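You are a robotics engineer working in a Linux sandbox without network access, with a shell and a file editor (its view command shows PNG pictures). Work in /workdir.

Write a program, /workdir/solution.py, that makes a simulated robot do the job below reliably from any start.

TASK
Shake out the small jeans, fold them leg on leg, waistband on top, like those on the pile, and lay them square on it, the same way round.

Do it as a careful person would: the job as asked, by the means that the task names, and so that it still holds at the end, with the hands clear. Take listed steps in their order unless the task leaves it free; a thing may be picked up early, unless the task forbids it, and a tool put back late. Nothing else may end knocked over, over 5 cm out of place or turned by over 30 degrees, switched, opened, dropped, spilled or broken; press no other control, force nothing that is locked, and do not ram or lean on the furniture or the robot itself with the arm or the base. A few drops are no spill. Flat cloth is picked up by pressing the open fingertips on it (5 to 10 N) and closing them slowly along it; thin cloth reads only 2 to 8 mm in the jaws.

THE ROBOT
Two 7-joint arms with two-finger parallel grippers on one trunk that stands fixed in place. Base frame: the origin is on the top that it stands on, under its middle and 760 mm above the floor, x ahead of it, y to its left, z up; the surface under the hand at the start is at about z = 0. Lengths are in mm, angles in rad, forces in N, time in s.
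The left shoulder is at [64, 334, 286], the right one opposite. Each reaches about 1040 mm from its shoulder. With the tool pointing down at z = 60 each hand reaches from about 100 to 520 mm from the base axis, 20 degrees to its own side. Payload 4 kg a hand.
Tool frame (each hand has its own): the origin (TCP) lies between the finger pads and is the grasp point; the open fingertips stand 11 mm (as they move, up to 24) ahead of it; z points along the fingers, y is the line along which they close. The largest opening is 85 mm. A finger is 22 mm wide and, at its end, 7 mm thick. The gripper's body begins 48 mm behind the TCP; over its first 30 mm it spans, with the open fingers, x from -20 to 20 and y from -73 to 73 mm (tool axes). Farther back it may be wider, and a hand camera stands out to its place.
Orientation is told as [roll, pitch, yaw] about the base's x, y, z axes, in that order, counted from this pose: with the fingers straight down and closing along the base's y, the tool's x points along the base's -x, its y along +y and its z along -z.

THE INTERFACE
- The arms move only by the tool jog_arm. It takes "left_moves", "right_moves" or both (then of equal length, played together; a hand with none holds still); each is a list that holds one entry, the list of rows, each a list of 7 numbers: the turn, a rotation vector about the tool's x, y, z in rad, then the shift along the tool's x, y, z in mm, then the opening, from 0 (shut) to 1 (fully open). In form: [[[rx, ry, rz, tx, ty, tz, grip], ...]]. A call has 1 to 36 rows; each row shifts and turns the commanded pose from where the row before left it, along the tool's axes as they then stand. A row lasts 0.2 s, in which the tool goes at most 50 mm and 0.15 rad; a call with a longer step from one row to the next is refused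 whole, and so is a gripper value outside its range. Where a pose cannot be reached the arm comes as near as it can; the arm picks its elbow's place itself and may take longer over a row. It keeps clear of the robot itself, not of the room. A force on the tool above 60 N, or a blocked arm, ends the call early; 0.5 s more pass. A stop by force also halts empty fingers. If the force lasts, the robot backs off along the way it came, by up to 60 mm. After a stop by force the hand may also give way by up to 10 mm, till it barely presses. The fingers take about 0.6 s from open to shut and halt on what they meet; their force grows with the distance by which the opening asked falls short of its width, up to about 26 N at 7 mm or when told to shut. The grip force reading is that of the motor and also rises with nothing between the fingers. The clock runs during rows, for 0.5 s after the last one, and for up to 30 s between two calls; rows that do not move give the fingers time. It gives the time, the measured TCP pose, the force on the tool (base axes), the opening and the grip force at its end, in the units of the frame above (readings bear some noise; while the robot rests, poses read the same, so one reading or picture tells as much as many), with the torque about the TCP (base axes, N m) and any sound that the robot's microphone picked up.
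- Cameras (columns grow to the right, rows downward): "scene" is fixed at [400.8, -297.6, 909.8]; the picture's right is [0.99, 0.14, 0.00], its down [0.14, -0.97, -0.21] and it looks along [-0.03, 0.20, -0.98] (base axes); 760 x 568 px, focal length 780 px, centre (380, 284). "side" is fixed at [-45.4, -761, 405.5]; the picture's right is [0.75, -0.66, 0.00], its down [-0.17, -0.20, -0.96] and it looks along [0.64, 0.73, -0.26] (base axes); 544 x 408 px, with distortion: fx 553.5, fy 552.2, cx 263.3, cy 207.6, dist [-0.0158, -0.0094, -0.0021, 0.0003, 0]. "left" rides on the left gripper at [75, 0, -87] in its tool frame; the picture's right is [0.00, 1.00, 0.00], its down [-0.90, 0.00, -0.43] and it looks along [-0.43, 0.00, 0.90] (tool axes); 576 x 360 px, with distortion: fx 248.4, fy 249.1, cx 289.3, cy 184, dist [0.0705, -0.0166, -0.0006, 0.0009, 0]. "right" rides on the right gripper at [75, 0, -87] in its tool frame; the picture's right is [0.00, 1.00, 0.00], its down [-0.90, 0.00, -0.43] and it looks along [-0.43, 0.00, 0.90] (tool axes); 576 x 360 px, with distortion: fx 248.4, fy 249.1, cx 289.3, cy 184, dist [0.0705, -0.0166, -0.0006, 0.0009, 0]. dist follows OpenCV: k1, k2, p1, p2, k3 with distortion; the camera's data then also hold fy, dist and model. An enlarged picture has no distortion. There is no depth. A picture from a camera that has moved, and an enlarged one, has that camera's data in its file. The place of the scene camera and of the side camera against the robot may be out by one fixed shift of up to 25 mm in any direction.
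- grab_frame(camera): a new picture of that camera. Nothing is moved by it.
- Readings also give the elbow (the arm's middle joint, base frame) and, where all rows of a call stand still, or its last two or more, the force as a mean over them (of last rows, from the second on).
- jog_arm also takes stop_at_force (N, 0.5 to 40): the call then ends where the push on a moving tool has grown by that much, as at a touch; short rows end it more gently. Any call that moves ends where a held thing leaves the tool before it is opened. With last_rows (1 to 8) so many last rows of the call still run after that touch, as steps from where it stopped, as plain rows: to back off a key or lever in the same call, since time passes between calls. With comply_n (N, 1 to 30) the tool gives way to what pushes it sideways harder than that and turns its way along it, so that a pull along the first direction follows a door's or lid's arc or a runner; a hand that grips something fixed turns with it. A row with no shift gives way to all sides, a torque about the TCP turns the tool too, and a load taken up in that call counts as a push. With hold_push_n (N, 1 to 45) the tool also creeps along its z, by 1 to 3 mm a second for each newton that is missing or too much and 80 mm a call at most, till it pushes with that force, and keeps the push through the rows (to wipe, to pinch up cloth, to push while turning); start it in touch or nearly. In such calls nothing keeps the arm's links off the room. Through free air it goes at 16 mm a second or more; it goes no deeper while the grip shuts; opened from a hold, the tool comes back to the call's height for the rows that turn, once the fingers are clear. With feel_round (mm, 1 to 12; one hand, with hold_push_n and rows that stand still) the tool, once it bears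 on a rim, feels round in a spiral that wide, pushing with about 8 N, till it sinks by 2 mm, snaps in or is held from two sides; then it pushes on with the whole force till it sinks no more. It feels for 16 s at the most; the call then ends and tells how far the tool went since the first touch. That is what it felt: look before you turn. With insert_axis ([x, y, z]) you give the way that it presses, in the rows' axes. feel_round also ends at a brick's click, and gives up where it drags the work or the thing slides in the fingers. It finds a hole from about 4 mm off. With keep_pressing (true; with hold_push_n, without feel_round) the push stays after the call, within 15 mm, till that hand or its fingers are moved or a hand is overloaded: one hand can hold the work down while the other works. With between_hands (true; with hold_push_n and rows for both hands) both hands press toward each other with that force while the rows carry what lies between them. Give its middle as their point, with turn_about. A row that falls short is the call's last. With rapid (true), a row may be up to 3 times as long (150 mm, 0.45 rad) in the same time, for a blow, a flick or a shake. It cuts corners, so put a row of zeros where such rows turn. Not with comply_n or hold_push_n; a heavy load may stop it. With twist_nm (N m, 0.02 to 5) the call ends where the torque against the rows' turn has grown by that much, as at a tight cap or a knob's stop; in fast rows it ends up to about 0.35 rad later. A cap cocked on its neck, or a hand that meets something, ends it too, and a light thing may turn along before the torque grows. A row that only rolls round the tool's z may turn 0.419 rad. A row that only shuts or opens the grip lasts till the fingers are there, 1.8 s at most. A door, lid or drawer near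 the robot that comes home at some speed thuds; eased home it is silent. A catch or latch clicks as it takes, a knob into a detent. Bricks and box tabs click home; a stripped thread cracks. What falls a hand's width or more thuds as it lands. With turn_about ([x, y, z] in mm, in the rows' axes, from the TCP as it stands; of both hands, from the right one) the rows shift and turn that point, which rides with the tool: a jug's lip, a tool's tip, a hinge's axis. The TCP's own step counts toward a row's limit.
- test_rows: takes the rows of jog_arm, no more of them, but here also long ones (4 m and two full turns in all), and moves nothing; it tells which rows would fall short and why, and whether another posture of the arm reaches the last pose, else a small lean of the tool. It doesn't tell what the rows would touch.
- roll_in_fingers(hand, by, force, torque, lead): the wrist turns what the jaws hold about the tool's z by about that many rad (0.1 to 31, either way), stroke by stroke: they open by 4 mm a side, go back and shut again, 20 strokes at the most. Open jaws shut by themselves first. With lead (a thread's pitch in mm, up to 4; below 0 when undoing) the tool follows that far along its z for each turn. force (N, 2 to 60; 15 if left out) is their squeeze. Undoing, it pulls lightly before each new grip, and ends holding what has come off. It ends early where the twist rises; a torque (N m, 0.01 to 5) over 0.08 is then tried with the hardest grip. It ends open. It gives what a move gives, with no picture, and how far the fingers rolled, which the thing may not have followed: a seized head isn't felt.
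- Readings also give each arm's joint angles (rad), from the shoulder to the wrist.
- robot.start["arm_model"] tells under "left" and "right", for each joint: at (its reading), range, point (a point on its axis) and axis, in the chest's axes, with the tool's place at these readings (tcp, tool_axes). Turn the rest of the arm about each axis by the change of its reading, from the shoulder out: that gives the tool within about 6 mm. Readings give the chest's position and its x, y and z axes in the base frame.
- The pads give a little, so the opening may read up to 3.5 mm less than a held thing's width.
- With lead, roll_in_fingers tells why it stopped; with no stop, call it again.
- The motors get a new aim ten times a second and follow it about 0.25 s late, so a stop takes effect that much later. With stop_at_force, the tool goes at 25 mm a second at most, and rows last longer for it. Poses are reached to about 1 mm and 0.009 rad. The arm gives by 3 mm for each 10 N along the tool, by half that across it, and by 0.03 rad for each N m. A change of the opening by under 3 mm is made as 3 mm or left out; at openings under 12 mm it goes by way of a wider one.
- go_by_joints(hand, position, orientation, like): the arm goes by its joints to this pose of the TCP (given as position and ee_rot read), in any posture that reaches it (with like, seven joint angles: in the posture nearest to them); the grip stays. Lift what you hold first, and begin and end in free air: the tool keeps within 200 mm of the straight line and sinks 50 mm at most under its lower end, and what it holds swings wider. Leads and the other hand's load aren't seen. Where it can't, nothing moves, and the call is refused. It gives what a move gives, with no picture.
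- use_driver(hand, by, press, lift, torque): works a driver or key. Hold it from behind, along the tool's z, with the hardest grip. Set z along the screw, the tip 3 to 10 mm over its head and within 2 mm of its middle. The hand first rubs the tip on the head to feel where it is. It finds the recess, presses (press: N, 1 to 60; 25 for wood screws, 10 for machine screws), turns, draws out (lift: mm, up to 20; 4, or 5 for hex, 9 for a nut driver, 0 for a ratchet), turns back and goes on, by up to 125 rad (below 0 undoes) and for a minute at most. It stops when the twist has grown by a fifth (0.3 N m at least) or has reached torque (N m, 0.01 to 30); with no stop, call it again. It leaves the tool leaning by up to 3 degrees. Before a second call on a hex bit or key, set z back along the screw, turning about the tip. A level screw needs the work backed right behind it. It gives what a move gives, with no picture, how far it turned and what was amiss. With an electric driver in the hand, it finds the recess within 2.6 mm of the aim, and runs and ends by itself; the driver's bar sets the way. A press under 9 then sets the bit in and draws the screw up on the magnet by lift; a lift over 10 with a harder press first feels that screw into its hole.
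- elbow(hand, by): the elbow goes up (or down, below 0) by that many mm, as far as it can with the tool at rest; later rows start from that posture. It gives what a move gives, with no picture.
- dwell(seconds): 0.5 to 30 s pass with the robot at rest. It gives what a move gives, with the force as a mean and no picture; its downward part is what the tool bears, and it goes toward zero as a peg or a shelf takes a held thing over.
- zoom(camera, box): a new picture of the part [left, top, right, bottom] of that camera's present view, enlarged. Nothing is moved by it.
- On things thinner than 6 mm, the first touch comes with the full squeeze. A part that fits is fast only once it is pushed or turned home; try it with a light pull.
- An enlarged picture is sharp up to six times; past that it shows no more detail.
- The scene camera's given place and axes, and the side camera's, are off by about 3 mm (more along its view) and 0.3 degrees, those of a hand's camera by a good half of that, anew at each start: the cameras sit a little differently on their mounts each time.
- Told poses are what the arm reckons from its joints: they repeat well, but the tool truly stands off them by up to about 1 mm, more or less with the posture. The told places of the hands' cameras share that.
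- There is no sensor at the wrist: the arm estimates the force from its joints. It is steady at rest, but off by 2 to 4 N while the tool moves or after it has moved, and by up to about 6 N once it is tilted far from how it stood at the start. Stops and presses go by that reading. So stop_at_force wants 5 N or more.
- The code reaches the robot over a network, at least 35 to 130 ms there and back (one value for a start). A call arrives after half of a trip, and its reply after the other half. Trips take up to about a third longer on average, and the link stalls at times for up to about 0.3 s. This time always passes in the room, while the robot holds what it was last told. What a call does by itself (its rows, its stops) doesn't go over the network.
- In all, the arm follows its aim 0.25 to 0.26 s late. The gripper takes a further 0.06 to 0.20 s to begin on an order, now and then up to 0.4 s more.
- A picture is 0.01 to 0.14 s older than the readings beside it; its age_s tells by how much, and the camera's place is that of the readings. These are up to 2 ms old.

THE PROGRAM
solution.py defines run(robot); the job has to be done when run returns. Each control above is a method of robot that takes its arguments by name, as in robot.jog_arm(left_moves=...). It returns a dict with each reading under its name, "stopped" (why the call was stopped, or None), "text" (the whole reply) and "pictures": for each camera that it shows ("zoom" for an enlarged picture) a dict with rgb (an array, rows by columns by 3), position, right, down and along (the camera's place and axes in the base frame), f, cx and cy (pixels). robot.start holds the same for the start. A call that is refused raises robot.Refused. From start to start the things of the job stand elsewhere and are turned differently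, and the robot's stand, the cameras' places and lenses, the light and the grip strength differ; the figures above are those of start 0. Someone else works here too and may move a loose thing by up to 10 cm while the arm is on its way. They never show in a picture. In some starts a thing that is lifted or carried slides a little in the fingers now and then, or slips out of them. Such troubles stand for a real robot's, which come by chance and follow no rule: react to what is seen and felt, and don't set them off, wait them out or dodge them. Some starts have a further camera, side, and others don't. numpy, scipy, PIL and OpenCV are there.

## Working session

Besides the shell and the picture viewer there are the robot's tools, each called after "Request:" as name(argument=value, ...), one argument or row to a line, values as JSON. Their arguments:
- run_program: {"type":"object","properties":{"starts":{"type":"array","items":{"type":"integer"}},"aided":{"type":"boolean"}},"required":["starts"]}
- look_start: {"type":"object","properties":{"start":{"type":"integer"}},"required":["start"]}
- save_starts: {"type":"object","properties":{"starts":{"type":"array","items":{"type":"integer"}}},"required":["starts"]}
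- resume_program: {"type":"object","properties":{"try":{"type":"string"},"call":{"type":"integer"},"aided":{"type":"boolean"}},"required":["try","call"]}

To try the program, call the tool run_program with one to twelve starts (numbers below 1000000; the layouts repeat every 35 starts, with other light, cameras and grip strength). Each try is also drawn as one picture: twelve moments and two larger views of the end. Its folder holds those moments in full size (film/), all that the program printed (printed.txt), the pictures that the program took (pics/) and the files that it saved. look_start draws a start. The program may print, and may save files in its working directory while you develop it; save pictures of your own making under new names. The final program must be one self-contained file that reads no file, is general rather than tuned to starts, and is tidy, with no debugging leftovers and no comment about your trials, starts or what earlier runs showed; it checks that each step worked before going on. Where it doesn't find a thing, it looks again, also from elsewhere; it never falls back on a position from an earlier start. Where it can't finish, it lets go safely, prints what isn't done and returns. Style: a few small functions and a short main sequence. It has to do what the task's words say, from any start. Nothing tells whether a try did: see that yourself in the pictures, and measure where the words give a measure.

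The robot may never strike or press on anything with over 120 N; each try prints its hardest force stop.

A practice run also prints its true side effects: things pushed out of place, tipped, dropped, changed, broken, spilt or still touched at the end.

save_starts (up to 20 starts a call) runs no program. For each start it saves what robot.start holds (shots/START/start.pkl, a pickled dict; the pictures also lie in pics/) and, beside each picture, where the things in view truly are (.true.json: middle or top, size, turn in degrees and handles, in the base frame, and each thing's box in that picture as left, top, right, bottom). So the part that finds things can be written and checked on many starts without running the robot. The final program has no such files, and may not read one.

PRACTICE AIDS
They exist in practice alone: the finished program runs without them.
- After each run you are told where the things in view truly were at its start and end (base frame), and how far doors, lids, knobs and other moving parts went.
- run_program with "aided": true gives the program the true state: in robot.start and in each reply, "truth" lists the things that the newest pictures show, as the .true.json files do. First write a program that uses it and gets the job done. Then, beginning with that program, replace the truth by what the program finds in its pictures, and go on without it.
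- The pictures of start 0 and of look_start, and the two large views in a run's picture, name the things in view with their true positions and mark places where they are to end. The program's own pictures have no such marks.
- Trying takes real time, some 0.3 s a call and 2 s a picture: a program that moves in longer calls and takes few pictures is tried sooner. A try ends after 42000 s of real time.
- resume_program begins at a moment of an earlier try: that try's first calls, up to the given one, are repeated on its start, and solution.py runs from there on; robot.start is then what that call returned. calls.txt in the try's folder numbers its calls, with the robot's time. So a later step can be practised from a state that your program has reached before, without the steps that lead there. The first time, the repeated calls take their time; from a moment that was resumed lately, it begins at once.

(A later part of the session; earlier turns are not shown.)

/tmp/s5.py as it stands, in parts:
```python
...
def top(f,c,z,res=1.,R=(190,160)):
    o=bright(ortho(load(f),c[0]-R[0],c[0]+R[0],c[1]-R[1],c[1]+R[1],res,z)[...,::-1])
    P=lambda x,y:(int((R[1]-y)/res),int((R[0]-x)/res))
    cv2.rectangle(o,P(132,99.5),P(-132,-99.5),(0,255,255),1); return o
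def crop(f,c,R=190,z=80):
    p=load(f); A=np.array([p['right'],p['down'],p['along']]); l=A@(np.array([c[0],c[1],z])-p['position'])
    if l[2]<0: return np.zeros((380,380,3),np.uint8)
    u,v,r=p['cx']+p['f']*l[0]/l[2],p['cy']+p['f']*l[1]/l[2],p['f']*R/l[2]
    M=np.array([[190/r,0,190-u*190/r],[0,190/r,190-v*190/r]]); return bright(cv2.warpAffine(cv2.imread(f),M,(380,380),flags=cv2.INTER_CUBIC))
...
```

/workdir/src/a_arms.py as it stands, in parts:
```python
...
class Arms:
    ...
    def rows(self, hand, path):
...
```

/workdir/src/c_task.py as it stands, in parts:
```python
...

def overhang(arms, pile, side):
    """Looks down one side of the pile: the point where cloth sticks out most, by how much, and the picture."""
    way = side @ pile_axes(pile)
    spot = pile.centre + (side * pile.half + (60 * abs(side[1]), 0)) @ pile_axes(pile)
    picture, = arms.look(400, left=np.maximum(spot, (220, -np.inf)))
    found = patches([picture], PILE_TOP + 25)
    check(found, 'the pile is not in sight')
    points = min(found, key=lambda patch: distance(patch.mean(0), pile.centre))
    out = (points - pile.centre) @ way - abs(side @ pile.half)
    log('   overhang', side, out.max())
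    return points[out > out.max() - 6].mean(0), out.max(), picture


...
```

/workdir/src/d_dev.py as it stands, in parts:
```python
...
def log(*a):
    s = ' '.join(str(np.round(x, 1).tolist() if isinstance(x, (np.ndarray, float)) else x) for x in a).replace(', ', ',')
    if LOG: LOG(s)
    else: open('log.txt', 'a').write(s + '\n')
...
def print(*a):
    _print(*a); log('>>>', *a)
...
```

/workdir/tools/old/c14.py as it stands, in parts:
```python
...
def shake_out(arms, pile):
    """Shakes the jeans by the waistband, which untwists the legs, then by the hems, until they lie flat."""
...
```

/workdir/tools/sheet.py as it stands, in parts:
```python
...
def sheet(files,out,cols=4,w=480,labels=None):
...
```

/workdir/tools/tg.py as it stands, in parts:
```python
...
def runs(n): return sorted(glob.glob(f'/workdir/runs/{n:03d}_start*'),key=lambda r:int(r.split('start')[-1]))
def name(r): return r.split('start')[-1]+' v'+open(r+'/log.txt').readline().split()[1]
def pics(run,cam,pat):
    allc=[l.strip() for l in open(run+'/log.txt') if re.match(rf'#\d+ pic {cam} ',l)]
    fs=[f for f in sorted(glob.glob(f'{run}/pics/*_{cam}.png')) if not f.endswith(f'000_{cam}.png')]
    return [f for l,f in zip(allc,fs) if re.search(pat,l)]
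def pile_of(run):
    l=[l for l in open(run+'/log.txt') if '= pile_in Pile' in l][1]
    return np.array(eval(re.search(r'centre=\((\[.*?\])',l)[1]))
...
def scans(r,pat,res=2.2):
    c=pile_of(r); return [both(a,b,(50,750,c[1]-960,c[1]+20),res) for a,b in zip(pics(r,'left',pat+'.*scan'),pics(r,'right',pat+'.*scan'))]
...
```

View /workdir/viz/a.png

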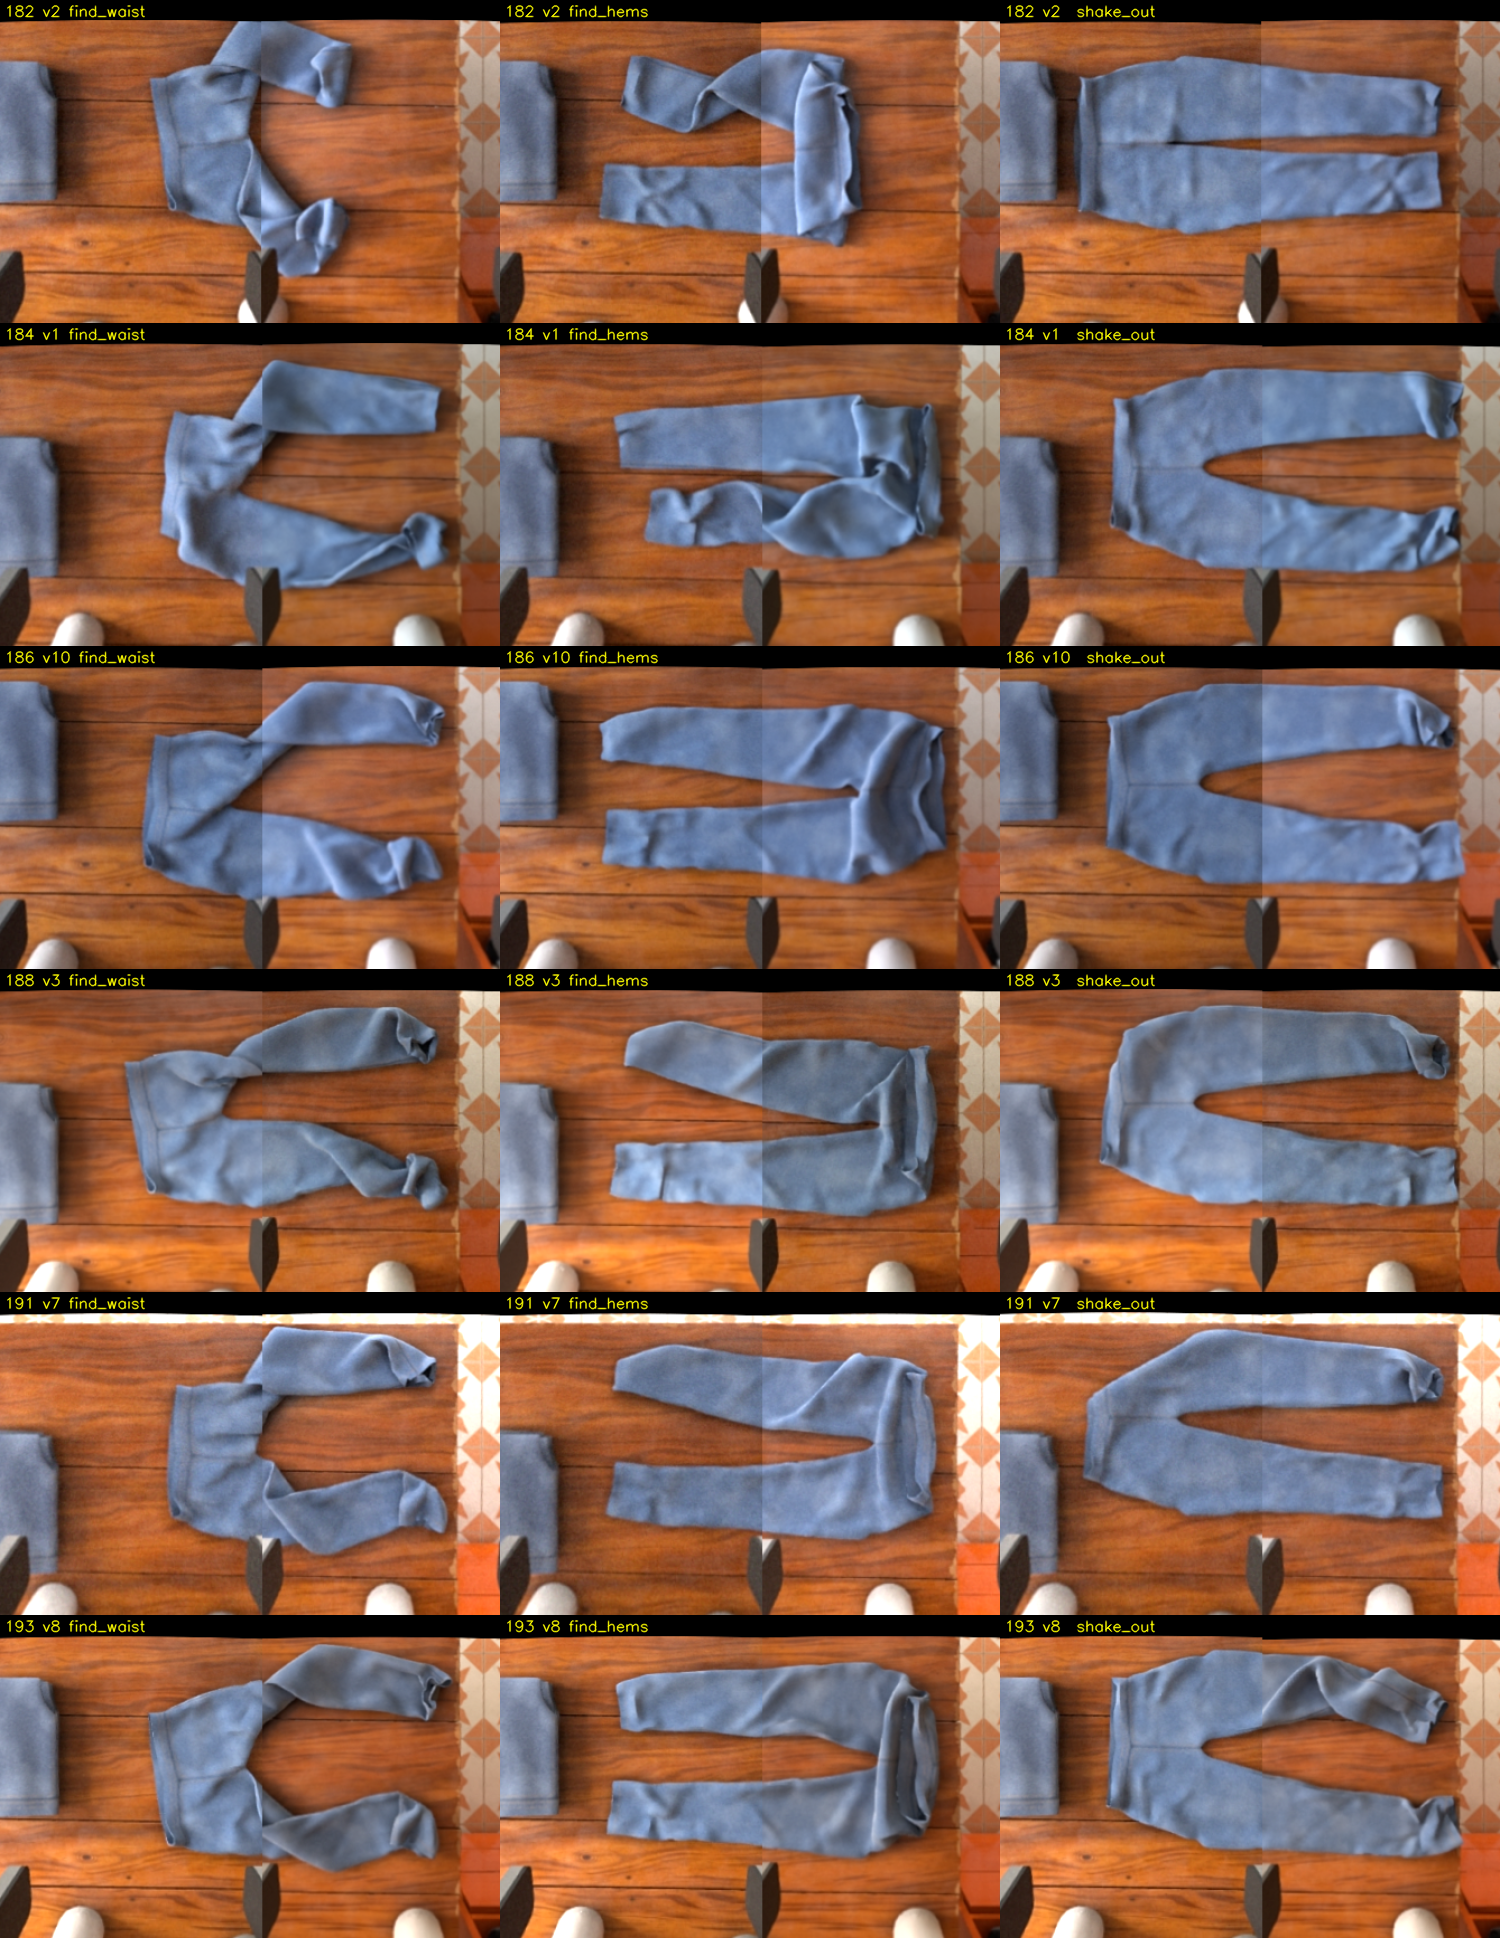

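View /workdir/viz/b.png

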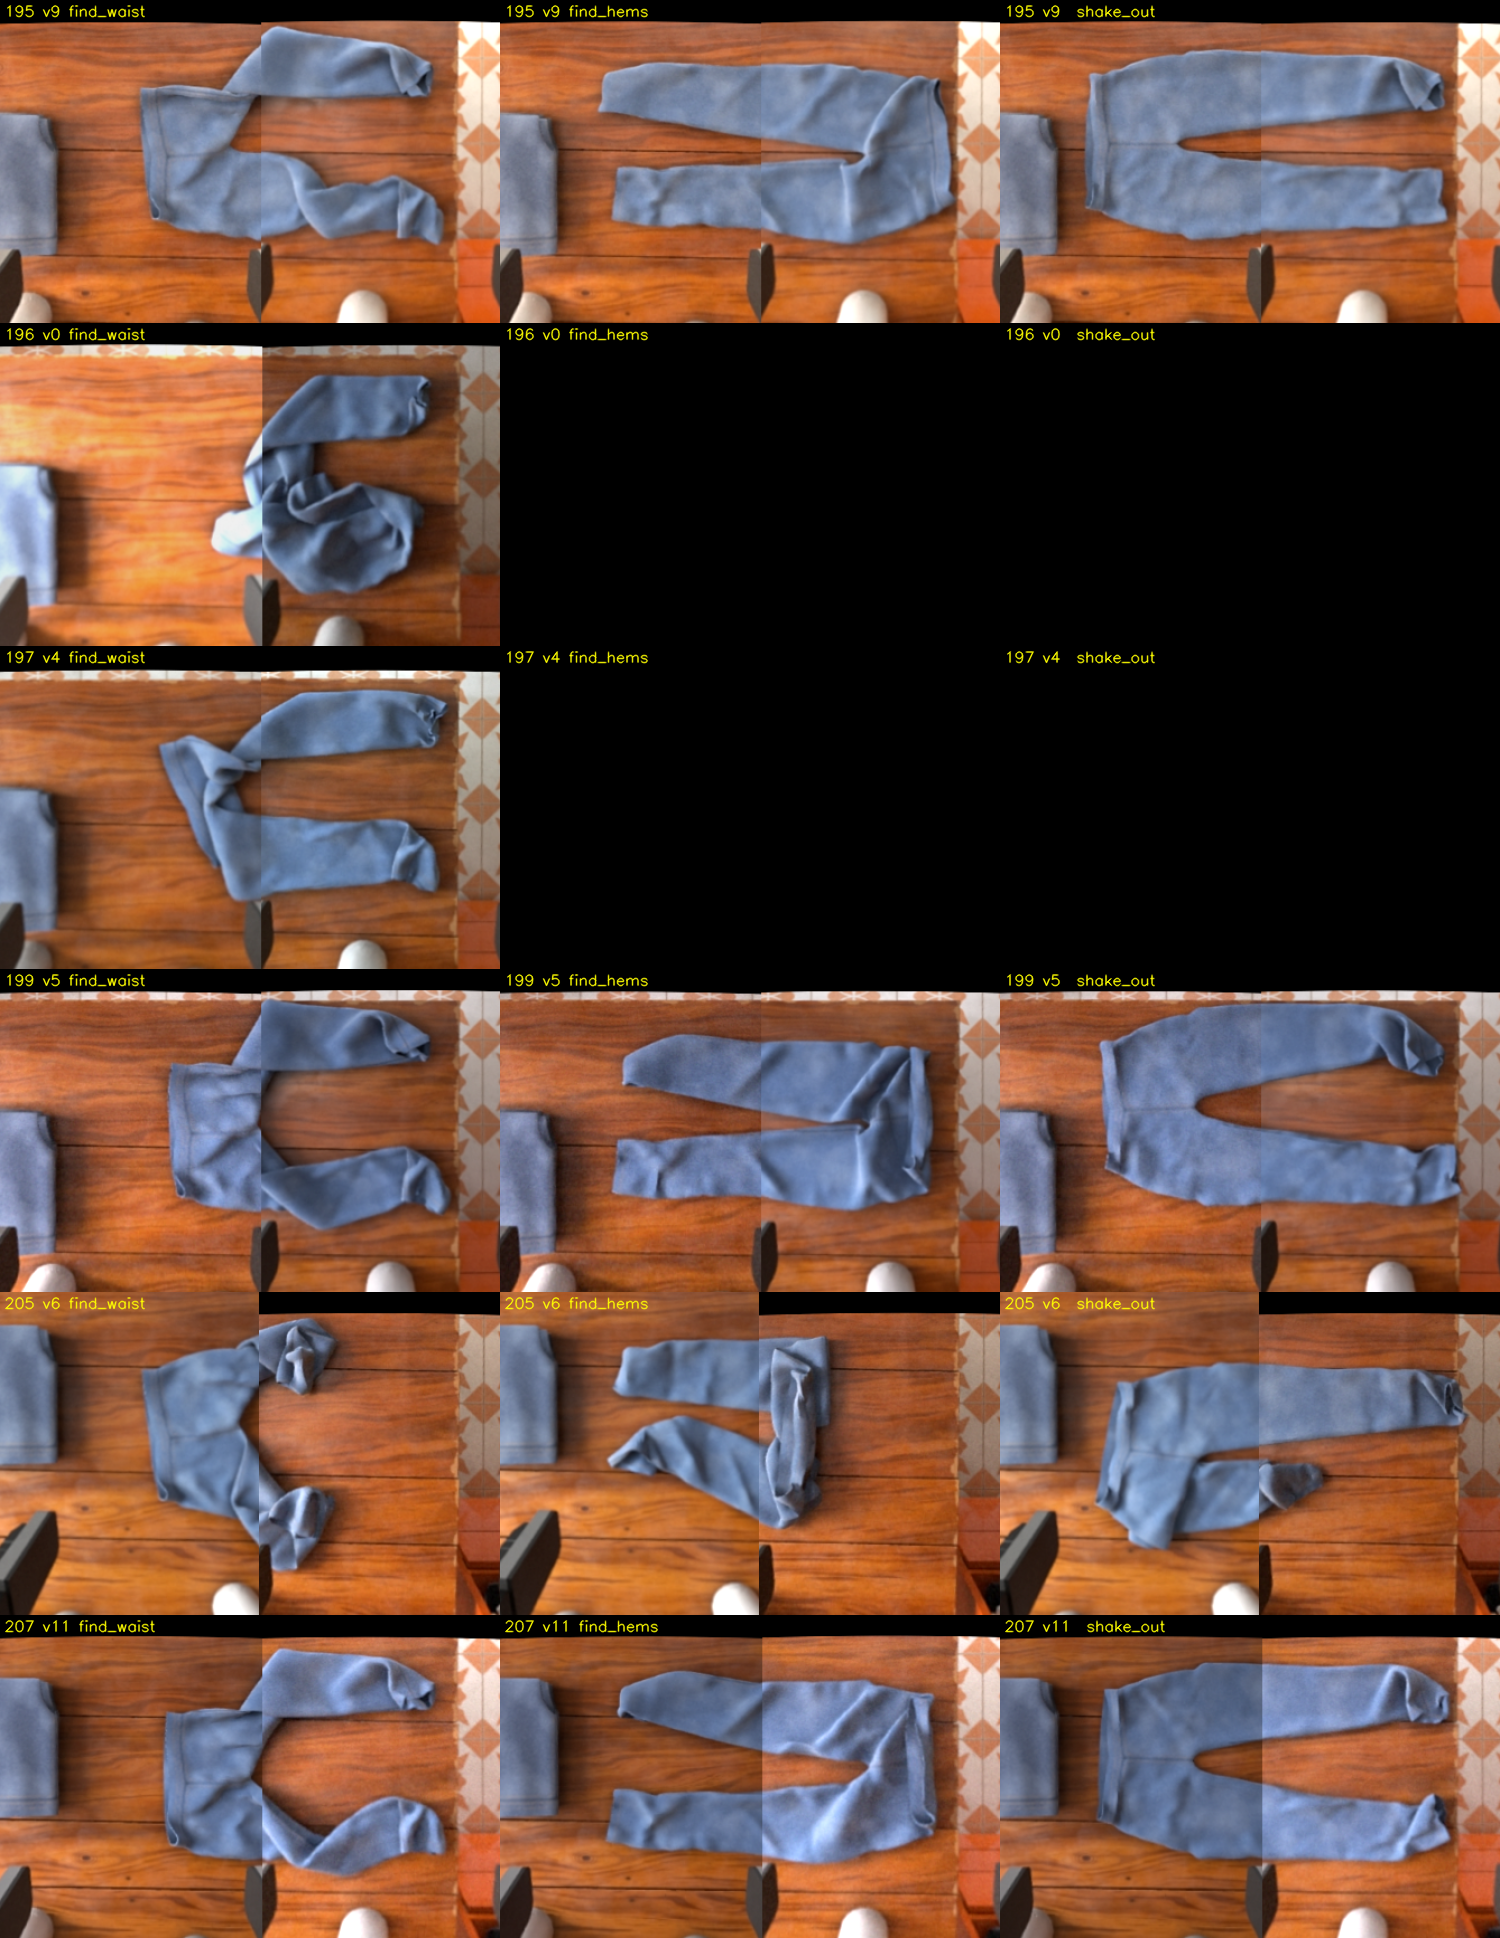

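```bash
cd /workdir; cat > /tmp/s30.py <<'E'
import sys; sys.path.insert(0,'/workdir/tools')
from tg import *
N=int(sys.argv[1]); ims=[];lab=[]
for r in runs(N):
    L=open(r+'/log.txt').read().split('\n'); fs=pics(r,'left','swing'); k=0
    for i,l in enumerate(L):
        if re.match(r'#\d+ pic left swing',l):
            p=L[i-1]; lay=3 if 'hems' in p else 1 if 'open_waist' in p else 2
            lh=eval(re.search(r' l:(\[.*?\])',p)[1]); rh=eval(re.search(r' r:(\[.*?\])',p)[1])
            t=eval(L[i+1].strip()[2:]) if L[i+1].startswith('    T') else None
            print(name(r),'lay',lay,lh,rh,t and (t['own_corners'],t['neck'],t['centre']))
            ims.append(cv2.imread(fs[k])); lab.append(f'{name(r)} lay {lay}'); k+=1
for n,o in ((2,'a'),(3,'b')):
    s=[(i,l) for i,l in zip(ims,lab) if l.endswith(str(n))][:12]
    sheet([i for i,l in s],f'/workdir/viz/{o}.png',3,520,[l for i,l in s])
E
python3 /tmp/s30.py 16 | sort -k4,4 -s | cut -c1-220
```

```text
182 v2 lay 1 [529, 8, 665] [271, 8, 665] ([[238, -17, 651], [544, 26, 635], [477, 81, 99], [263, -6, 78]], [382, -5, 67], [389, -2, 400])
184 v1 lay 1 [530, 307, 679] [271, 306, 680] ([[208, 297, 678], [549, 333, 685], [511, 333, 97], [274, 304, 84]], [389, 292, 68], [395, 299, 395])
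186 v10 lay 1 [530, 259, 665] [270, 257, 665] ([[230, 232, 654], [537, 260, 664], [491, 309, 59], [253, 275, 73]], [370, 260, 51], [389, 260, 396])
188 v3 lay 1 [530, 255, 680] [270, 255, 680] ([[215, 260, 688], [543, 287, 636], [488, 326, 58], [264, 273, 83]], [372, 272, 57], [393, 265, 397])
191 v7 lay 1 [529, 254, 681] [270, 253, 680] ([[215, 236, 684], [519, 290, 644], [484, 286, 87], [250, 260, 88]], [362, 236, 64], [387, 246, 398])
193 v8 lay 1 [529, 305, 665] [270, 306, 665] ([[219, 279, 666], [534, 319, 634], [501, 316, 54], [251, 306, 76]], [371, 288, 53], [390, 303, 399])
195 v9 lay 1 [531, 207, 679] [270, 207, 680] ([[216, 186, 670], [532, 246, 658], [460, 309, 81], [255, 243, 77]], [371, 227, 56], [386, 217, 389])
196 v0 lay 1 [530, 156, 665] [269, 155, 665] ([[532, 150, 662], [348, 143, 383], [152, 24, 356], [298, 157, 216]], [225, 105, 276], [349, 125, 473])
197 v4 lay 1 [525, 207, 665] [266, 206, 664] ([[211, 185, 670], [535, 225, 651], [465, 259, 87], [272, 178, 78]], [390, 163, 66], [389, 192, 399])
199 v5 lay 1 [528, 257, 680] [269, 257, 679] ([[216, 229, 693], [521, 292, 637], [488, 327, 100], [258, 273, 88]], [374, 263, 72], [392, 254, 398])
205 v6 lay 1 [530, -46, 665] [270, -48, 664] ([[221, -77, 656], [543, -49, 659], [489, -23, 60], [245, -41, 79]], [359, -57, 56], [381, -49, 402])
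207 v11 lay 1 [529, 205, 680] [271, 205, 680] ([[229, 179, 669], [526, 240, 635], [466, 224, 63], [228, 185, 86]], [345, 172, 62], [379, 192, 394])
182 v2 lay 2 [492, 33, 685] [308, 33, 684] ([[267, 45, 8], [526, -19, 22], [511, 51, 674], [287, 31, 708]], [402, 37, 691], [400, 35, 367])
184 v1 lay 2 [481, 332, 685] [321, 332, 684] ([[294, 302, 42], [488, 261, 30], [506, 357, 680], [291, 358, 689]], [394, 327, 665], [389, 316, 388])
186 v10 lay 2 [489, 283, 686] [312, 284, 684] ([[281, 241, 8], [502, 214, 37], [493, 310, 667], [303, 287, 701]], [419, 308, 645], [409, 271, 362])
186 v10 lay 2 [487, 283, 684] [314, 284, 684] ([[269, 258, 7], [518, 222, 34], [502, 303, 663], [303, 284, 700]], [416, 310, 644], [406, 272, 363])
188 v3 lay 2 [490, 280, 684] [310, 280, 685] ([[262, 271, 26], [528, 209, 48], [509, 291, 664], [294, 279, 708]], [398, 292, 658], [404, 269, 381])
188 v3 lay 2 [490, 280, 685] [309, 280, 685] ([[325, 276, 22], [513, 229, 76], [501, 274, 678], [288, 266, 708]], [386, 287, 665], [417, 273, 394])
191 v7 lay 2 [490, 279, 686] [310, 279, 684] ([[257, 256, 24], [535, 181, 46], [510, 289, 665], [293, 281, 709]], [398, 294, 659], [404, 261, 381])
193 v8 lay 2 [491, 331, 685] [310, 331, 684] ([[280, 269, 11], [555, 262, 41], [494, 362, 669], [298, 331, 700]], [413, 357, 644], [413, 310, 373])
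195 v9 lay 2 [489, 232, 684] [312, 232, 686] ([[275, 233, 19], [512, 185, 22], [513, 255, 674], [294, 233, 711]], [403, 251, 668], [399, 226, 372])
199 v5 lay 2 [487, 283, 685] [311, 283, 685] ([[258, 248, 25], [513, 198, 40], [515, 302, 665], [297, 268, 706]], [408, 289, 668], [402, 267, 379])
205 v6 lay 2 [488, -21, 684] [313, -23, 685] ([[290, -15, 24], [531, -57, 57], [506, -6, 665], [293, -21, 709]], [397, -10, 658], [410, -23, 381])
207 v11 lay 2 [489, 230, 686] [311, 230, 684] ([[263, 188, 21], [510, 151, 42], [511, 241, 662], [291, 233, 709]], [400, 242, 655], [404, 210, 378])
207 v11 lay 2 [487, 231, 685] [314, 230, 685] ([[283, 210, 7], [529, 178, 28], [499, 248, 659], [290, 214, 705]], [398, 248, 677], [408, 219, 367])
182 v2 lay 3 [476, 237, 769] [326, 238, 768] ([[298, 242, 779], [486, 272, 776], [531, 252, 90], [302, 302, 80]], [422, 297, 72], [412, 274, 432])
184 v1 lay 3 [505, 342, 715] [294, 341, 716] ([[254, 336, 733], [527, 368, 688], [546, 334, 43], [304, 333, 30]], [424, 320, 32], [408, 338, 385])
186 v10 lay 3 [505, 293, 716] [295, 294, 715] ([[259, 320, 721], [491, 318, 697], [544, 265, 41], [300, 297, 24]], [424, 291, 27], [410, 301, 383])
186 v10 lay 3 [505, 293, 714] [295, 293, 715] ([[254, 295, 730], [510, 288, 712], [567, 355, 57], [317, 402, 44]], [441, 390, 55], [414, 315, 390])
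188 v3 lay 3 [505, 291, 715] [294, 290, 715] ([[259, 315, 727], [500, 300, 690], [547, 247, 49], [314, 294, 26]], [433, 273, 29], [413, 297, 385])
188 v3 lay 3 [505, 290, 715] [295, 289, 714] ([[253, 299, 727], [499, 281, 698], [572, 252, 75], [347, 263, 30]], [460, 253, 47], [422, 285, 396])
191 v7 lay 3 [505, 288, 715] [295, 289, 715] ([[259, 317, 728], [499, 317, 698], [511, 275, 41], [327, 430, 61]], [424, 355, 48], [415, 315, 385])
193 v8 lay 3 [505, 341, 714] [295, 341, 714] ([[246, 347, 732], [496, 376, 701], [555, 324, 40], [309, 337, 27]], [432, 311, 26], [413, 351, 382])
195 v9 lay 3 [505, 242, 715] [295, 243, 715] ([[256, 235, 734], [494, 273, 696], [535, 279, 44], [302, 372, 63]], [422, 338, 55], [403, 264, 385])
199 v5 lay 3 [504, 292, 715] [295, 291, 715] ([[267, 281, 733], [491, 303, 694], [544, 246, 47], [316, 256, 29]], [430, 267, 31], [409, 293, 383])
205 v6 lay 3 [476, 238, 769] [326, 237, 769] ([[312, 235, 770], [492, 230, 757], [533, 209, 125], [305, 266, 111]], [410, 206, 109], [412, 229, 463])
207 v11 lay 3 [506, 241, 714] [295, 241, 715] ([[268, 258, 726], [487, 256, 674], [536, 196, 41], [294, 227, 26]], [419, 223, 26], [409, 243, 381])
207 v11 lay 3 [505, 241, 715] [295, 240, 715] ([[264, 243, 737], [494, 238, 691], [540, 245, 56], [311, 331, 61]], [432, 298, 55], [413, 250, 397])
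```

View /workdir/viz/a.png

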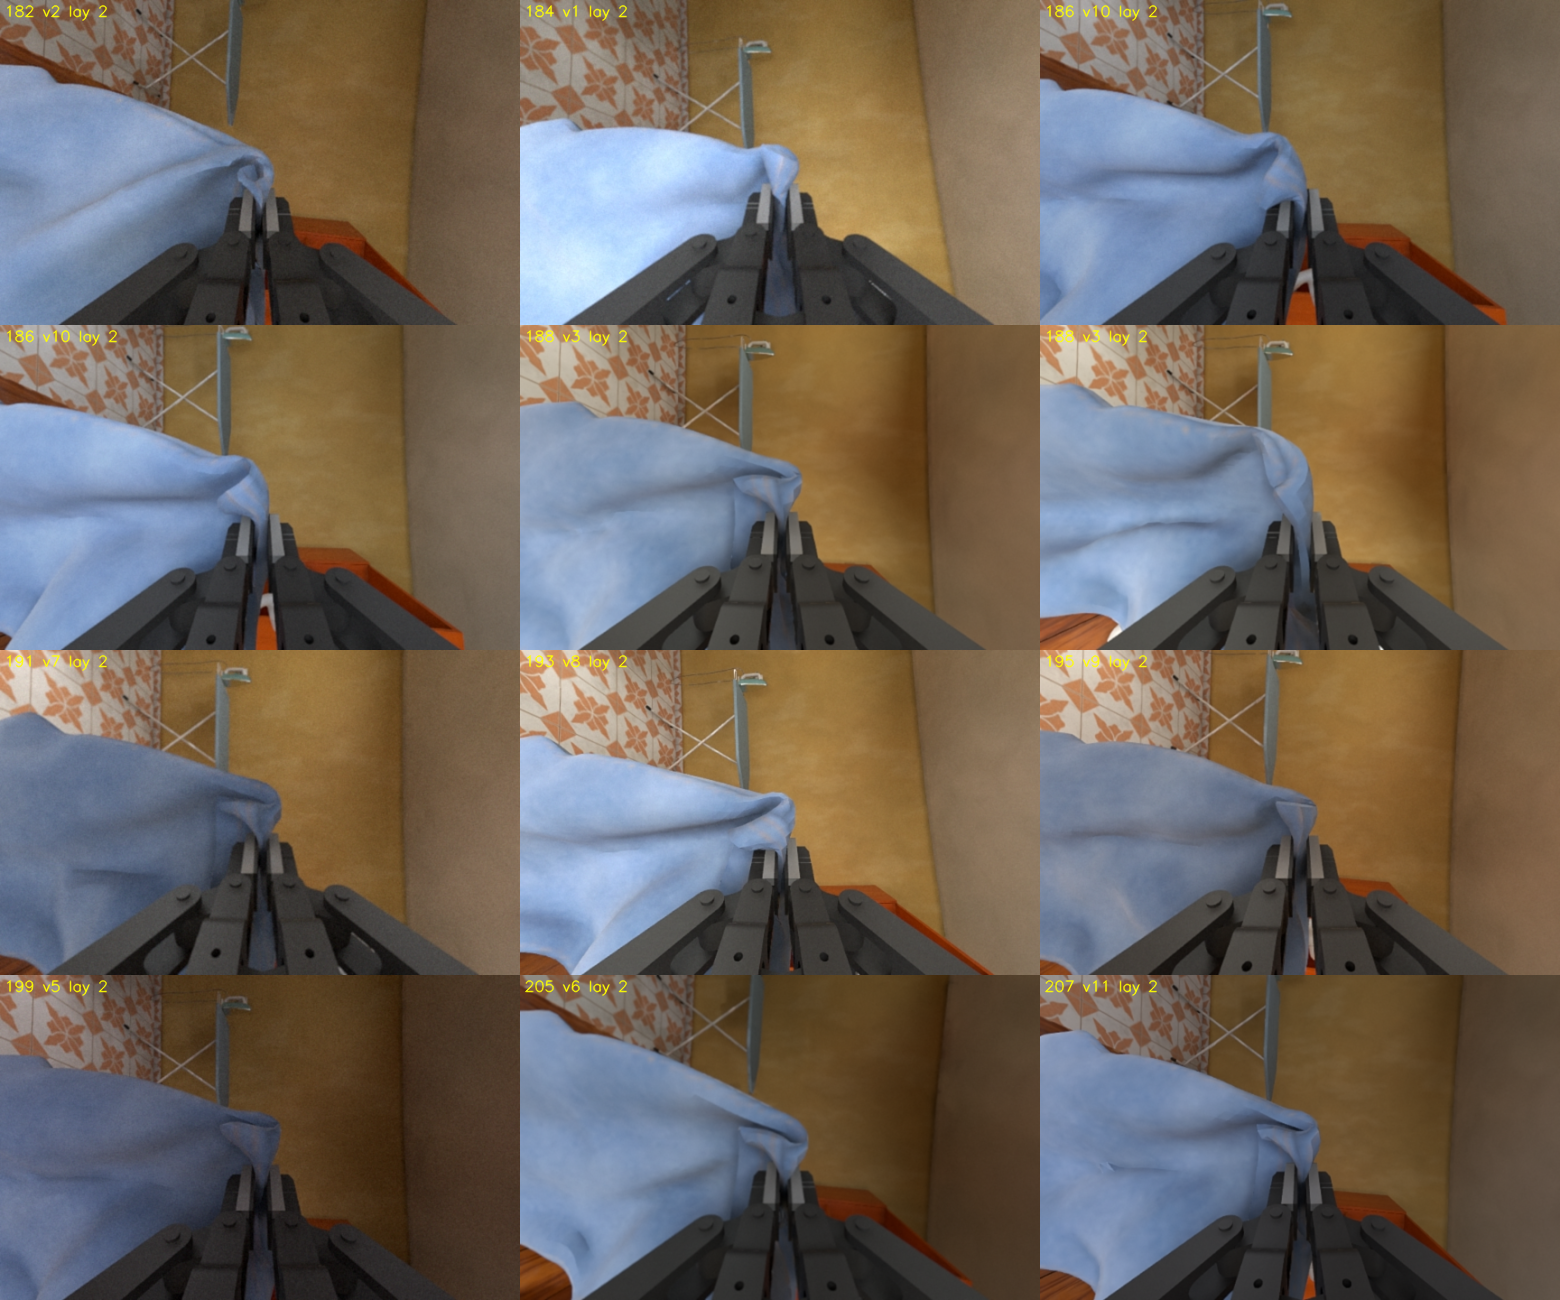

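```bash
cd /workdir; cat > /tmp/s31.py <<'E'
import sys; sys.path.insert(0,'/workdir/tools')
from tg import *
pat=sys.argv[1]; ims=[];lab=[]
for N in map(int,sys.argv[2:]):
  for r in runs(N):
    v=open(r+'/log.txt').readline()
    for k,o in enumerate(scans(r,pat if pat!='flat' else ' shake_out(?=.scan)',3.)):
        ims.append(o[25:200]); lab.append(f'{N} '+name(r)+' '+re.sub(r"[{}' ]",'',v.split(' ',2)[2].strip())[-34:])
print(len(ims)); sheet(ims[:45],'/workdir/viz/a.png',5,340,lab[:45])
E
python3 /tmp/s31.py find_hems 13 14 15; head -qn1 runs/015_*/log.txt runs/014_*/log.txt | cut -c1-200; sed -n '/^def shake_and_lay/,/^def open_waist/p' tools/old/c14.py; grep -n "shake_and_lay\|LAY_LENGTH =" tools/old/c1[345].py
```

```text
40
variant 6 {'DROP': 0,'LEVEL': 1,'SLIDE_PUSH': 7}
variant 2 {'DROP': 0,'LEVEL': 1,'SLIDE_PUSH': 7}
variant 10 {'DROP': 0,'LEVEL': 1,'SLIDE_PUSH': 7}
variant 8 {'DROP': 0,'LEVEL': 1,'SLIDE_PUSH': 3}
variant 0 {'DROP': 0,'LEVEL': 1,'SLIDE_PUSH': 3}
variant 4 {'DROP': 0,'LEVEL': 1,'SLIDE_PUSH': 3}
variant 7 {'DROP': 28,'LEVEL': 0,'SLIDE_PUSH': 7}
variant 5 {'DROP': 28,'LEVEL': 0,'SLIDE_PUSH': 3}
variant 11 {'DROP': 28,'LEVEL': 0,'SLIDE_PUSH': 7}
variant 3 {'DROP': 28,'LEVEL': 0,'SLIDE_PUSH': 7}
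variant 1 {'DROP': 28,'LEVEL': 0,'SLIDE_PUSH': 3}
variant 9 {'DROP': 28,'LEVEL': 0,'SLIDE_PUSH': 3}
variant 5 {'LAY_START': 5,'GLIDE': [(20,12),(290,122)],'HEM_INSET': 55,'SWING': False}
variant 2 {'LAY_START': 35,'GLIDE': [(20,22),(250,125)],'HEM_INSET': 32,'SWING': False}
variant 6 {'LAY_START': 35,'GLIDE': [(20,22),(250,125)],'HEM_INSET': 32,'SWING': False}
variant 9 {'LAY_START': 5,'GLIDE': [(20,12),(290,122)],'HEM_INSET': 55,'SWING': True}
variant 3 {'LAY_START': 5,'GLIDE': [(20,12),(290,122)],'HEM_INSET': 32,'SWING': False}
variant 1 {'LAY_START': 5,'GLIDE': [(20,12),(290,122)],'HEM_INSET': 55,'SWING': False}
variant 7 {'LAY_START': 5,'GLIDE': [(20,12),(290,122)],'HEM_INSET': 32,'SWING': False}
variant 10 {'LAY_START': 35,'GLIDE': [(20,22),(250,125)],'HEM_INSET': 32,'SWING': True}
variant 8 {'LAY_START': 35,'GLIDE': [(20,22),(250,125)],'HEM_INSET': 55,'SWING': True}
variant 0 {'LAY_START': 35,'GLIDE': [(20,22),(250,125)],'HEM_INSET': 55,'SWING': False}
variant 4 {'LAY_START': 35,'GLIDE': [(20,22),(250,125)],'HEM_INSET': 55,'SWING': False}
variant 11 {'LAY_START': 5,'GLIDE': [(20,12),(290,122)],'HEM_INSET': 32,'SWING': True}
def shake_and_lay(arms, pile, half, top=745, shift=0):
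    """Lifts the jeans with the hands side by side, shakes them and lays them along the lane, away from the pile.

    The hands sink gently at first, so that the lower end trails out and is not tucked under.
    """
    def along_lane(hand, y, z, lean):
        yaw = np.pi * np.round(arms.pose(hand).yaw / np.pi)
        return Pose(np.array([lane(pile) + half * SIDE[hand], y, z]), yaw, lean * Y * (hand == 'right'))

    check(all(map(arms.holds, HANDS)), 'the jeans slipped from a hand')
    beside, start = pile.centre[1] - 70, min(pile.centre[1] - LAY_START, 432) + shift
    end = max(pile.centre[1] - LAY_END, LEFT_REACH)
    arms.move(350, **{h: [arms.shifted(h, 100 * UP * (arms.pose(h).at[2] < 200)), along_lane(h, beside, top, 1.1),
                          along_lane(h, start, top, 1.1)] for h in HANDS})
    shake(arms)
    room = min((start - end) / (LAY_END - LAY_START), 1)
    first, bend = (np.array([start - room * ahead, top - down, 1.1 - ahead / 450]) for ahead, down in GLIDE)
    last = np.array([end + 60, max(bend[1] - 1.25 * (bend[0] - end - 60), 62), .1])
    for path in ([first, bend, (bend + last) / 2], [last, (end, 12, 0)]):
        arms.move(220, **{h: [along_lane(h, *place) for place in path] for h in HANDS})
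        arms.raise_elbow('right')


def open_waist(arms, pile):
tools/old/c13.py:5:LAY_LENGTH = 730
tools/old/c13.py:240:def shake_and_lay(arms, pile, half, start=None, longer=0):
tools/old/c13.py:278:    shake_and_lay(arms, pile, 130)
tools/old/c13.py:288:    shake_and_lay(arms, pile, 75 if short > 30 else 105, start, longer)
tools/old/c13.py:303:        shake_and_lay(arms, pile, distance(*(arms.pose(h).at for h in HANDS)) / 2 - 2)
tools/old/c14.py:244:def shake_and_lay(arms, pile, half, top=745, shift=0):
tools/old/c14.py:285:    shake_and_lay(arms, pile, 130)
tools/old/c14.py:293:    shake_and_lay(arms, pile, 75 if short > 30 else 105, 777, short)
tools/old/c14.py:308:        shake_and_lay(arms, pile, distance(*(arms.pose(h).at for h in HANDS)) / 2 - 2)
tools/old/c15.py:5:LAY_LENGTH = 730
tools/old/c15.py:242:def shake_and_lay(arms, pile, half, longer=0, shift=0):
tools/old/c15.py:285:    shake_and_lay(arms, pile, 130)
tools/old/c15.py:293:    shake_and_lay(arms, pile, 75 if short > 30 else 105, 32, short)
tools/old/c15.py:308:        shake_and_lay(arms, pile, distance(*(arms.pose(h).at for h in HANDS)) / 2 - 2)
```

View /workdir/viz/a.png

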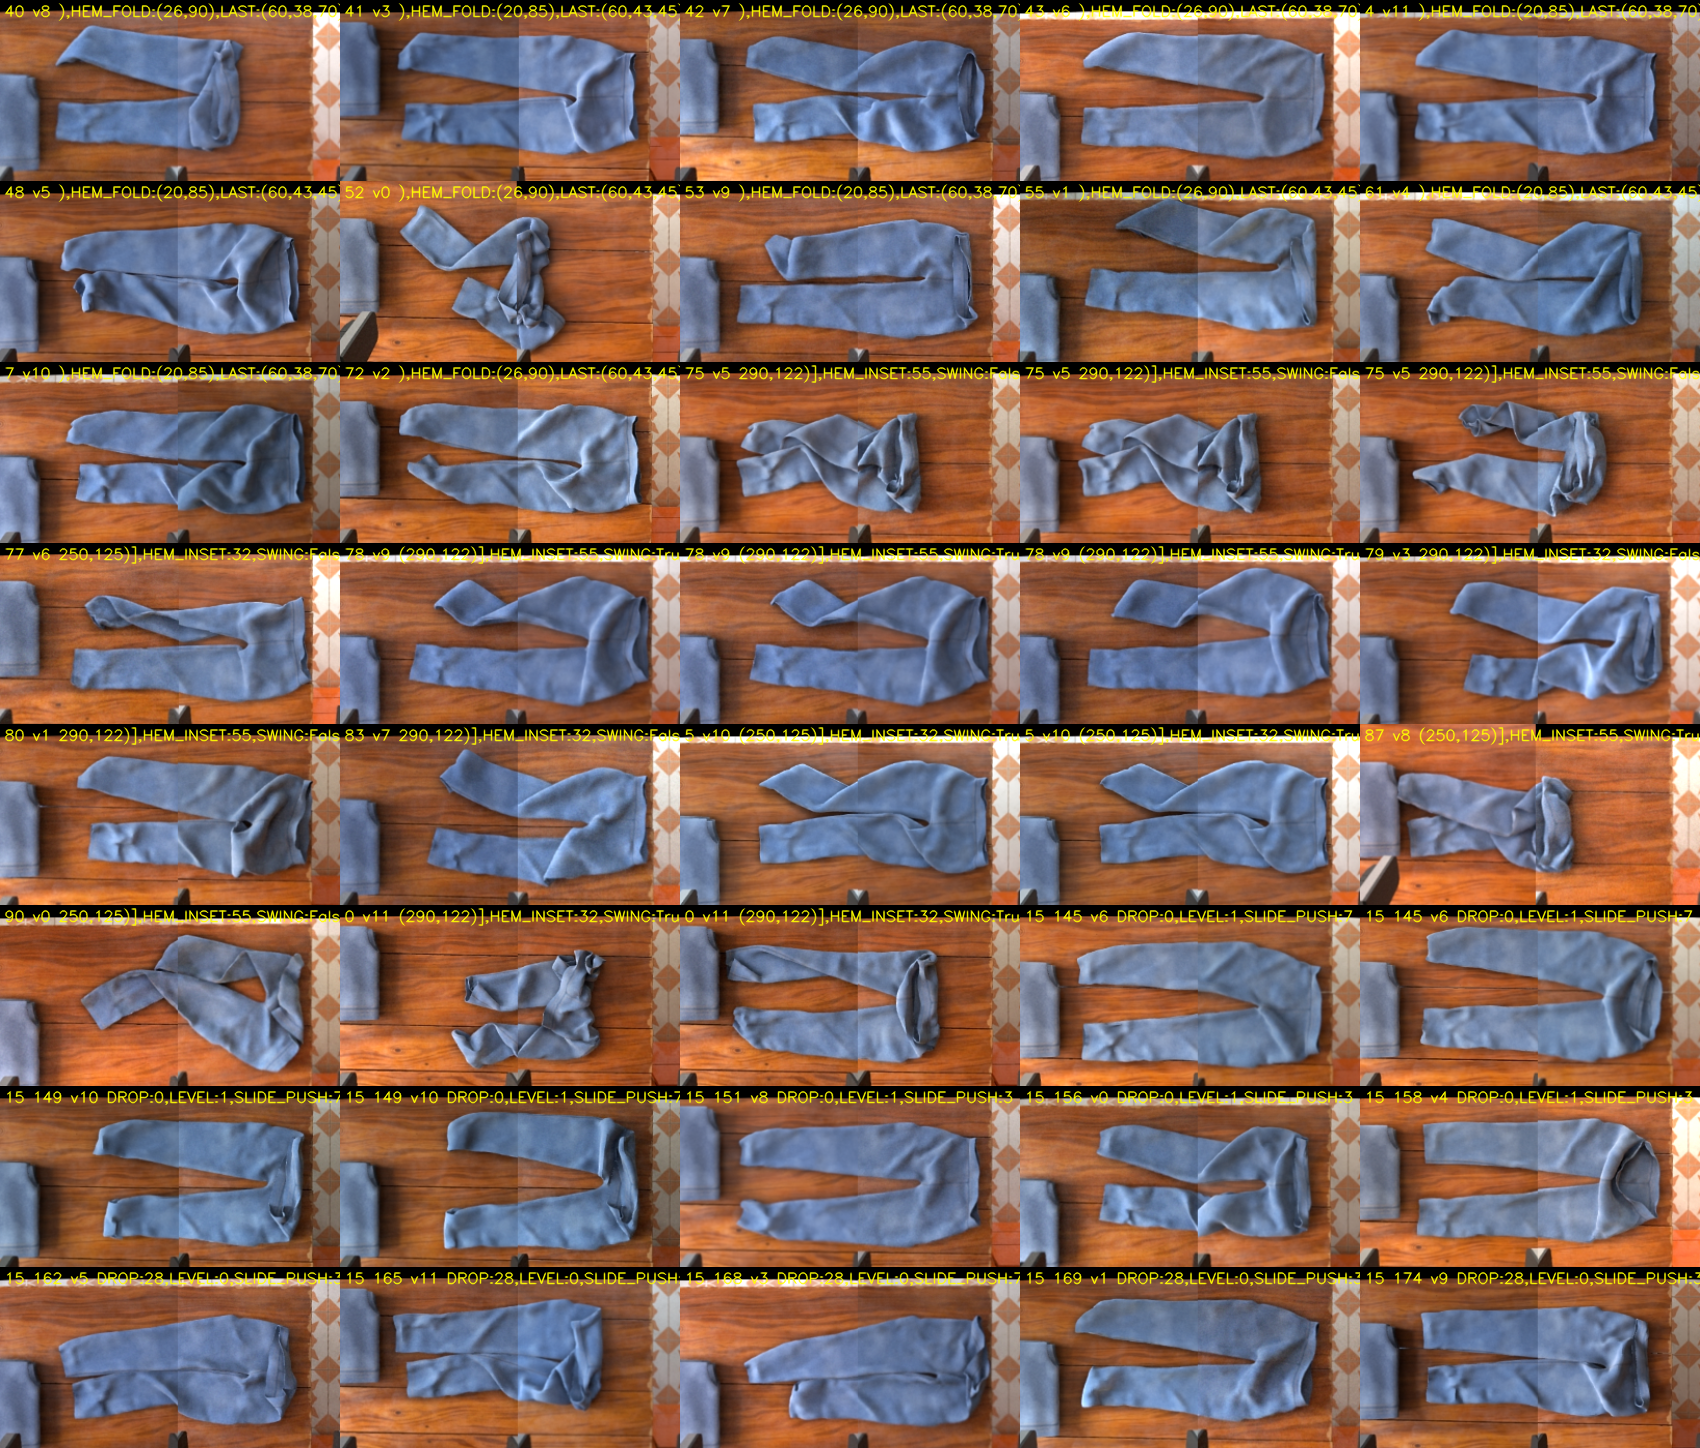

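```bash
cd /workdir; cat > /tmp/s32.py <<'E'
exec(open('/tmp/s5.py').read().split('for r in runs')[0])
for r in runs(N):
    f=pics(r,'left','overhang')
    if not f: continue
    c=pile_of(r); ims=[top(f[0],c,90),top(f[1],c,90)]
    for cam,pat,k in (('right','hems$',0),('right','final$',0),('side','final$',0),('right','nudged$',0)):
        g=pics(r,cam,pat); ims.append(crop(g[k],c) if g else np.zeros((380,380,3),np.uint8))
    row=np.hstack(ims); cv2.putText(row,name(r),(4,16),0,.55,(0,255,255),1); rows.append(row)
cv2.imwrite('/workdir/viz/a.png',np.vstack(rows))
E
python3 /tmp/s32.py 16; grep -o '^#[0-9]* \[[0-9./]*\] [a-z_.]*' runs/016_start186/log.txt | awk 'NR%12==0'; tail -22 runs/016_start195/log.txt | cut -c1-200
```

```text
#19 [37.1/300] open_waist.pinch
#32 [76.4/1868] open_waist.shake_and_lay.shake
#47 [109.0/3113] shake_out.pinch.touch.move
#60 [152.6/4732] shake_out.release
#74 [197.5/6331] shake_out.lay_by_hems.shake_and_lay.rest
#93 [232.4/7644] shake_out.pinch
#106 [272.4/8702] shake_out.lay_by_hems.find_hems.scan.swing
#121 [317.8/9476] shake_out.lay_by_hems.shake_and_lay.through.move
#139 [350.6/9911] fold_legs.release
#155 [381.7/10294] fold_legs.stroke_out.lift_clear.move
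#172 [415.2/11051] stack.move
#191 [441.4/11667] tidy.tidy.iron.touch.rest
#213 [468.2/12018] tidy.overhang.swing
   overhang [-0.0,-1.0] -4.0
#150 [320.7/9511] tidy.nudge.move s0 l:[367,244,163] w85.2 F[0,-2,0] L[0,6] Y-90 E[165,322,693] q[0.1,0.3,-0.3,2.1,0.2,0.9,1.0] r:[332,75,448] w85.2 F[0,2,0] L[2,26] Y0 E[122,-302,701] q[0.5,0.2,-0.4,
#151 [321.9/9515] tidy.nudge.move s0 l:[368,245,63] w85.2 F[-2,-2,0] L[0,6] Y-90 E[250,295,660] q[0.2,0.5,-0.2,2.2,0.4,0.5,0.9] r:[332,75,448] w85.2 F[0,2,0] L[2,26] Y0 E[122,-302,701] q[0.5,0.2,-0.4,
#152 [323.2/9538] tidy.nudge.move s0 l:[368,282,62] w85.2 F[-1,-3,-1] L[0,6] Y-90 E[247,316,663] q[0.1,0.5,-0.2,2.2,0.4,0.5,1.0] r:[332,75,448] w85.2 F[1,2,0] L[2,26] Y0 E[122,-302,701] q[0.5,0.2,-0.4
#153 pic right nudged
    T {'centre': [314,367,72],'corners': [[196,304,101],[429,280,69],[445,453,68],[201,441,70]],'top_z': 133,'own_corners': [[334,376,85],[375,390,79],[202,411,83],[226,420,120]],'lies_open': 0.19,'ne
#154 pic side nudged
#155 [324.5/9579] tidy.nudge.move s0 l:[367,256,172] w85.2 F[0,-1,0] L[0,6] Y-90 E[154,329,696] q[0.1,0.2,-0.3,2.1,0.2,0.9,1.1] r:[332,75,448] w85.2 F[1,2,0] L[2,25] Y0 E[123,-302,701] q[0.5,0.2,-0.4,
#156 [329.0/9598] tidy.overhang.swing s0 l:[332,268,400] w85.2 F[0,-1,-1] L[10,0] Y-0 E[-31,340,697] q[0.0,-0.2,-0.2,1.7,0.0,1.5,-0.2] r:[332,75,448] w85.2 F[0,2,0] L[2,26] Y0 E[122,-302,701] q[0.5,0.
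#157 pic left tidy.overhang
    T {'centre': [314,367,72],'corners': [[195,303,100],[430,276,64],[445,453,69],[201,441,70]],'top_z': 133,'own_corners': [[334,375,85],[375,389,79],[202,411,84],[226,419,120]],'lies_open': 0.19,'ne
   overhang [-0.0,-1.0] -4.0
#158 [330.9/9604] tidy.overhang.swing s0 l:[402,368,400] w85.2 F[-1,-2,0] L[10,0] Y0 E[33,334,706] q[-0.1,-0.1,0.1,1.6,-0.0,1.4,0.1] r:[332,75,448] w85.2 F[1,2,0] L[2,26] Y0 E[122,-302,701] q[0.5,0.2,
#159 pic left tidy.overhang
   overhang [1.0,0.0] 2.0
#160 [332.8/9611] tidy.overhang.swing s0 l:[331,466,400] w85.2 F[0,-2,-1] L[10,0] Y0 E[-2,317,702] q[-0.3,-0.2,0.2,1.7,-0.1,1.5,0.5] r:[332,75,448] w85.2 F[1,2,0] L[2,26] Y0 E[122,-302,701] q[0.5,0.2,
#161 pic left tidy.overhang
   overhang [0.0,1.0] 2.0
#162 [334.8/9618] tidy.overhang.swing s0 l:[164,368,400] w85.2 F[-1,0,0] L[-1,-6] Y0 E[-128,319,662] q[-0.1,-0.5,0.2,1.8,0.0,1.8,0.3] r:[332,75,448] w85.2 F[1,2,0] L[2,26] Y0 E[122,-302,701] q[0.5,0.2
#163 pic left tidy.overhang
   overhang [-1.0,-0.0] 6.0
>>> time up
```

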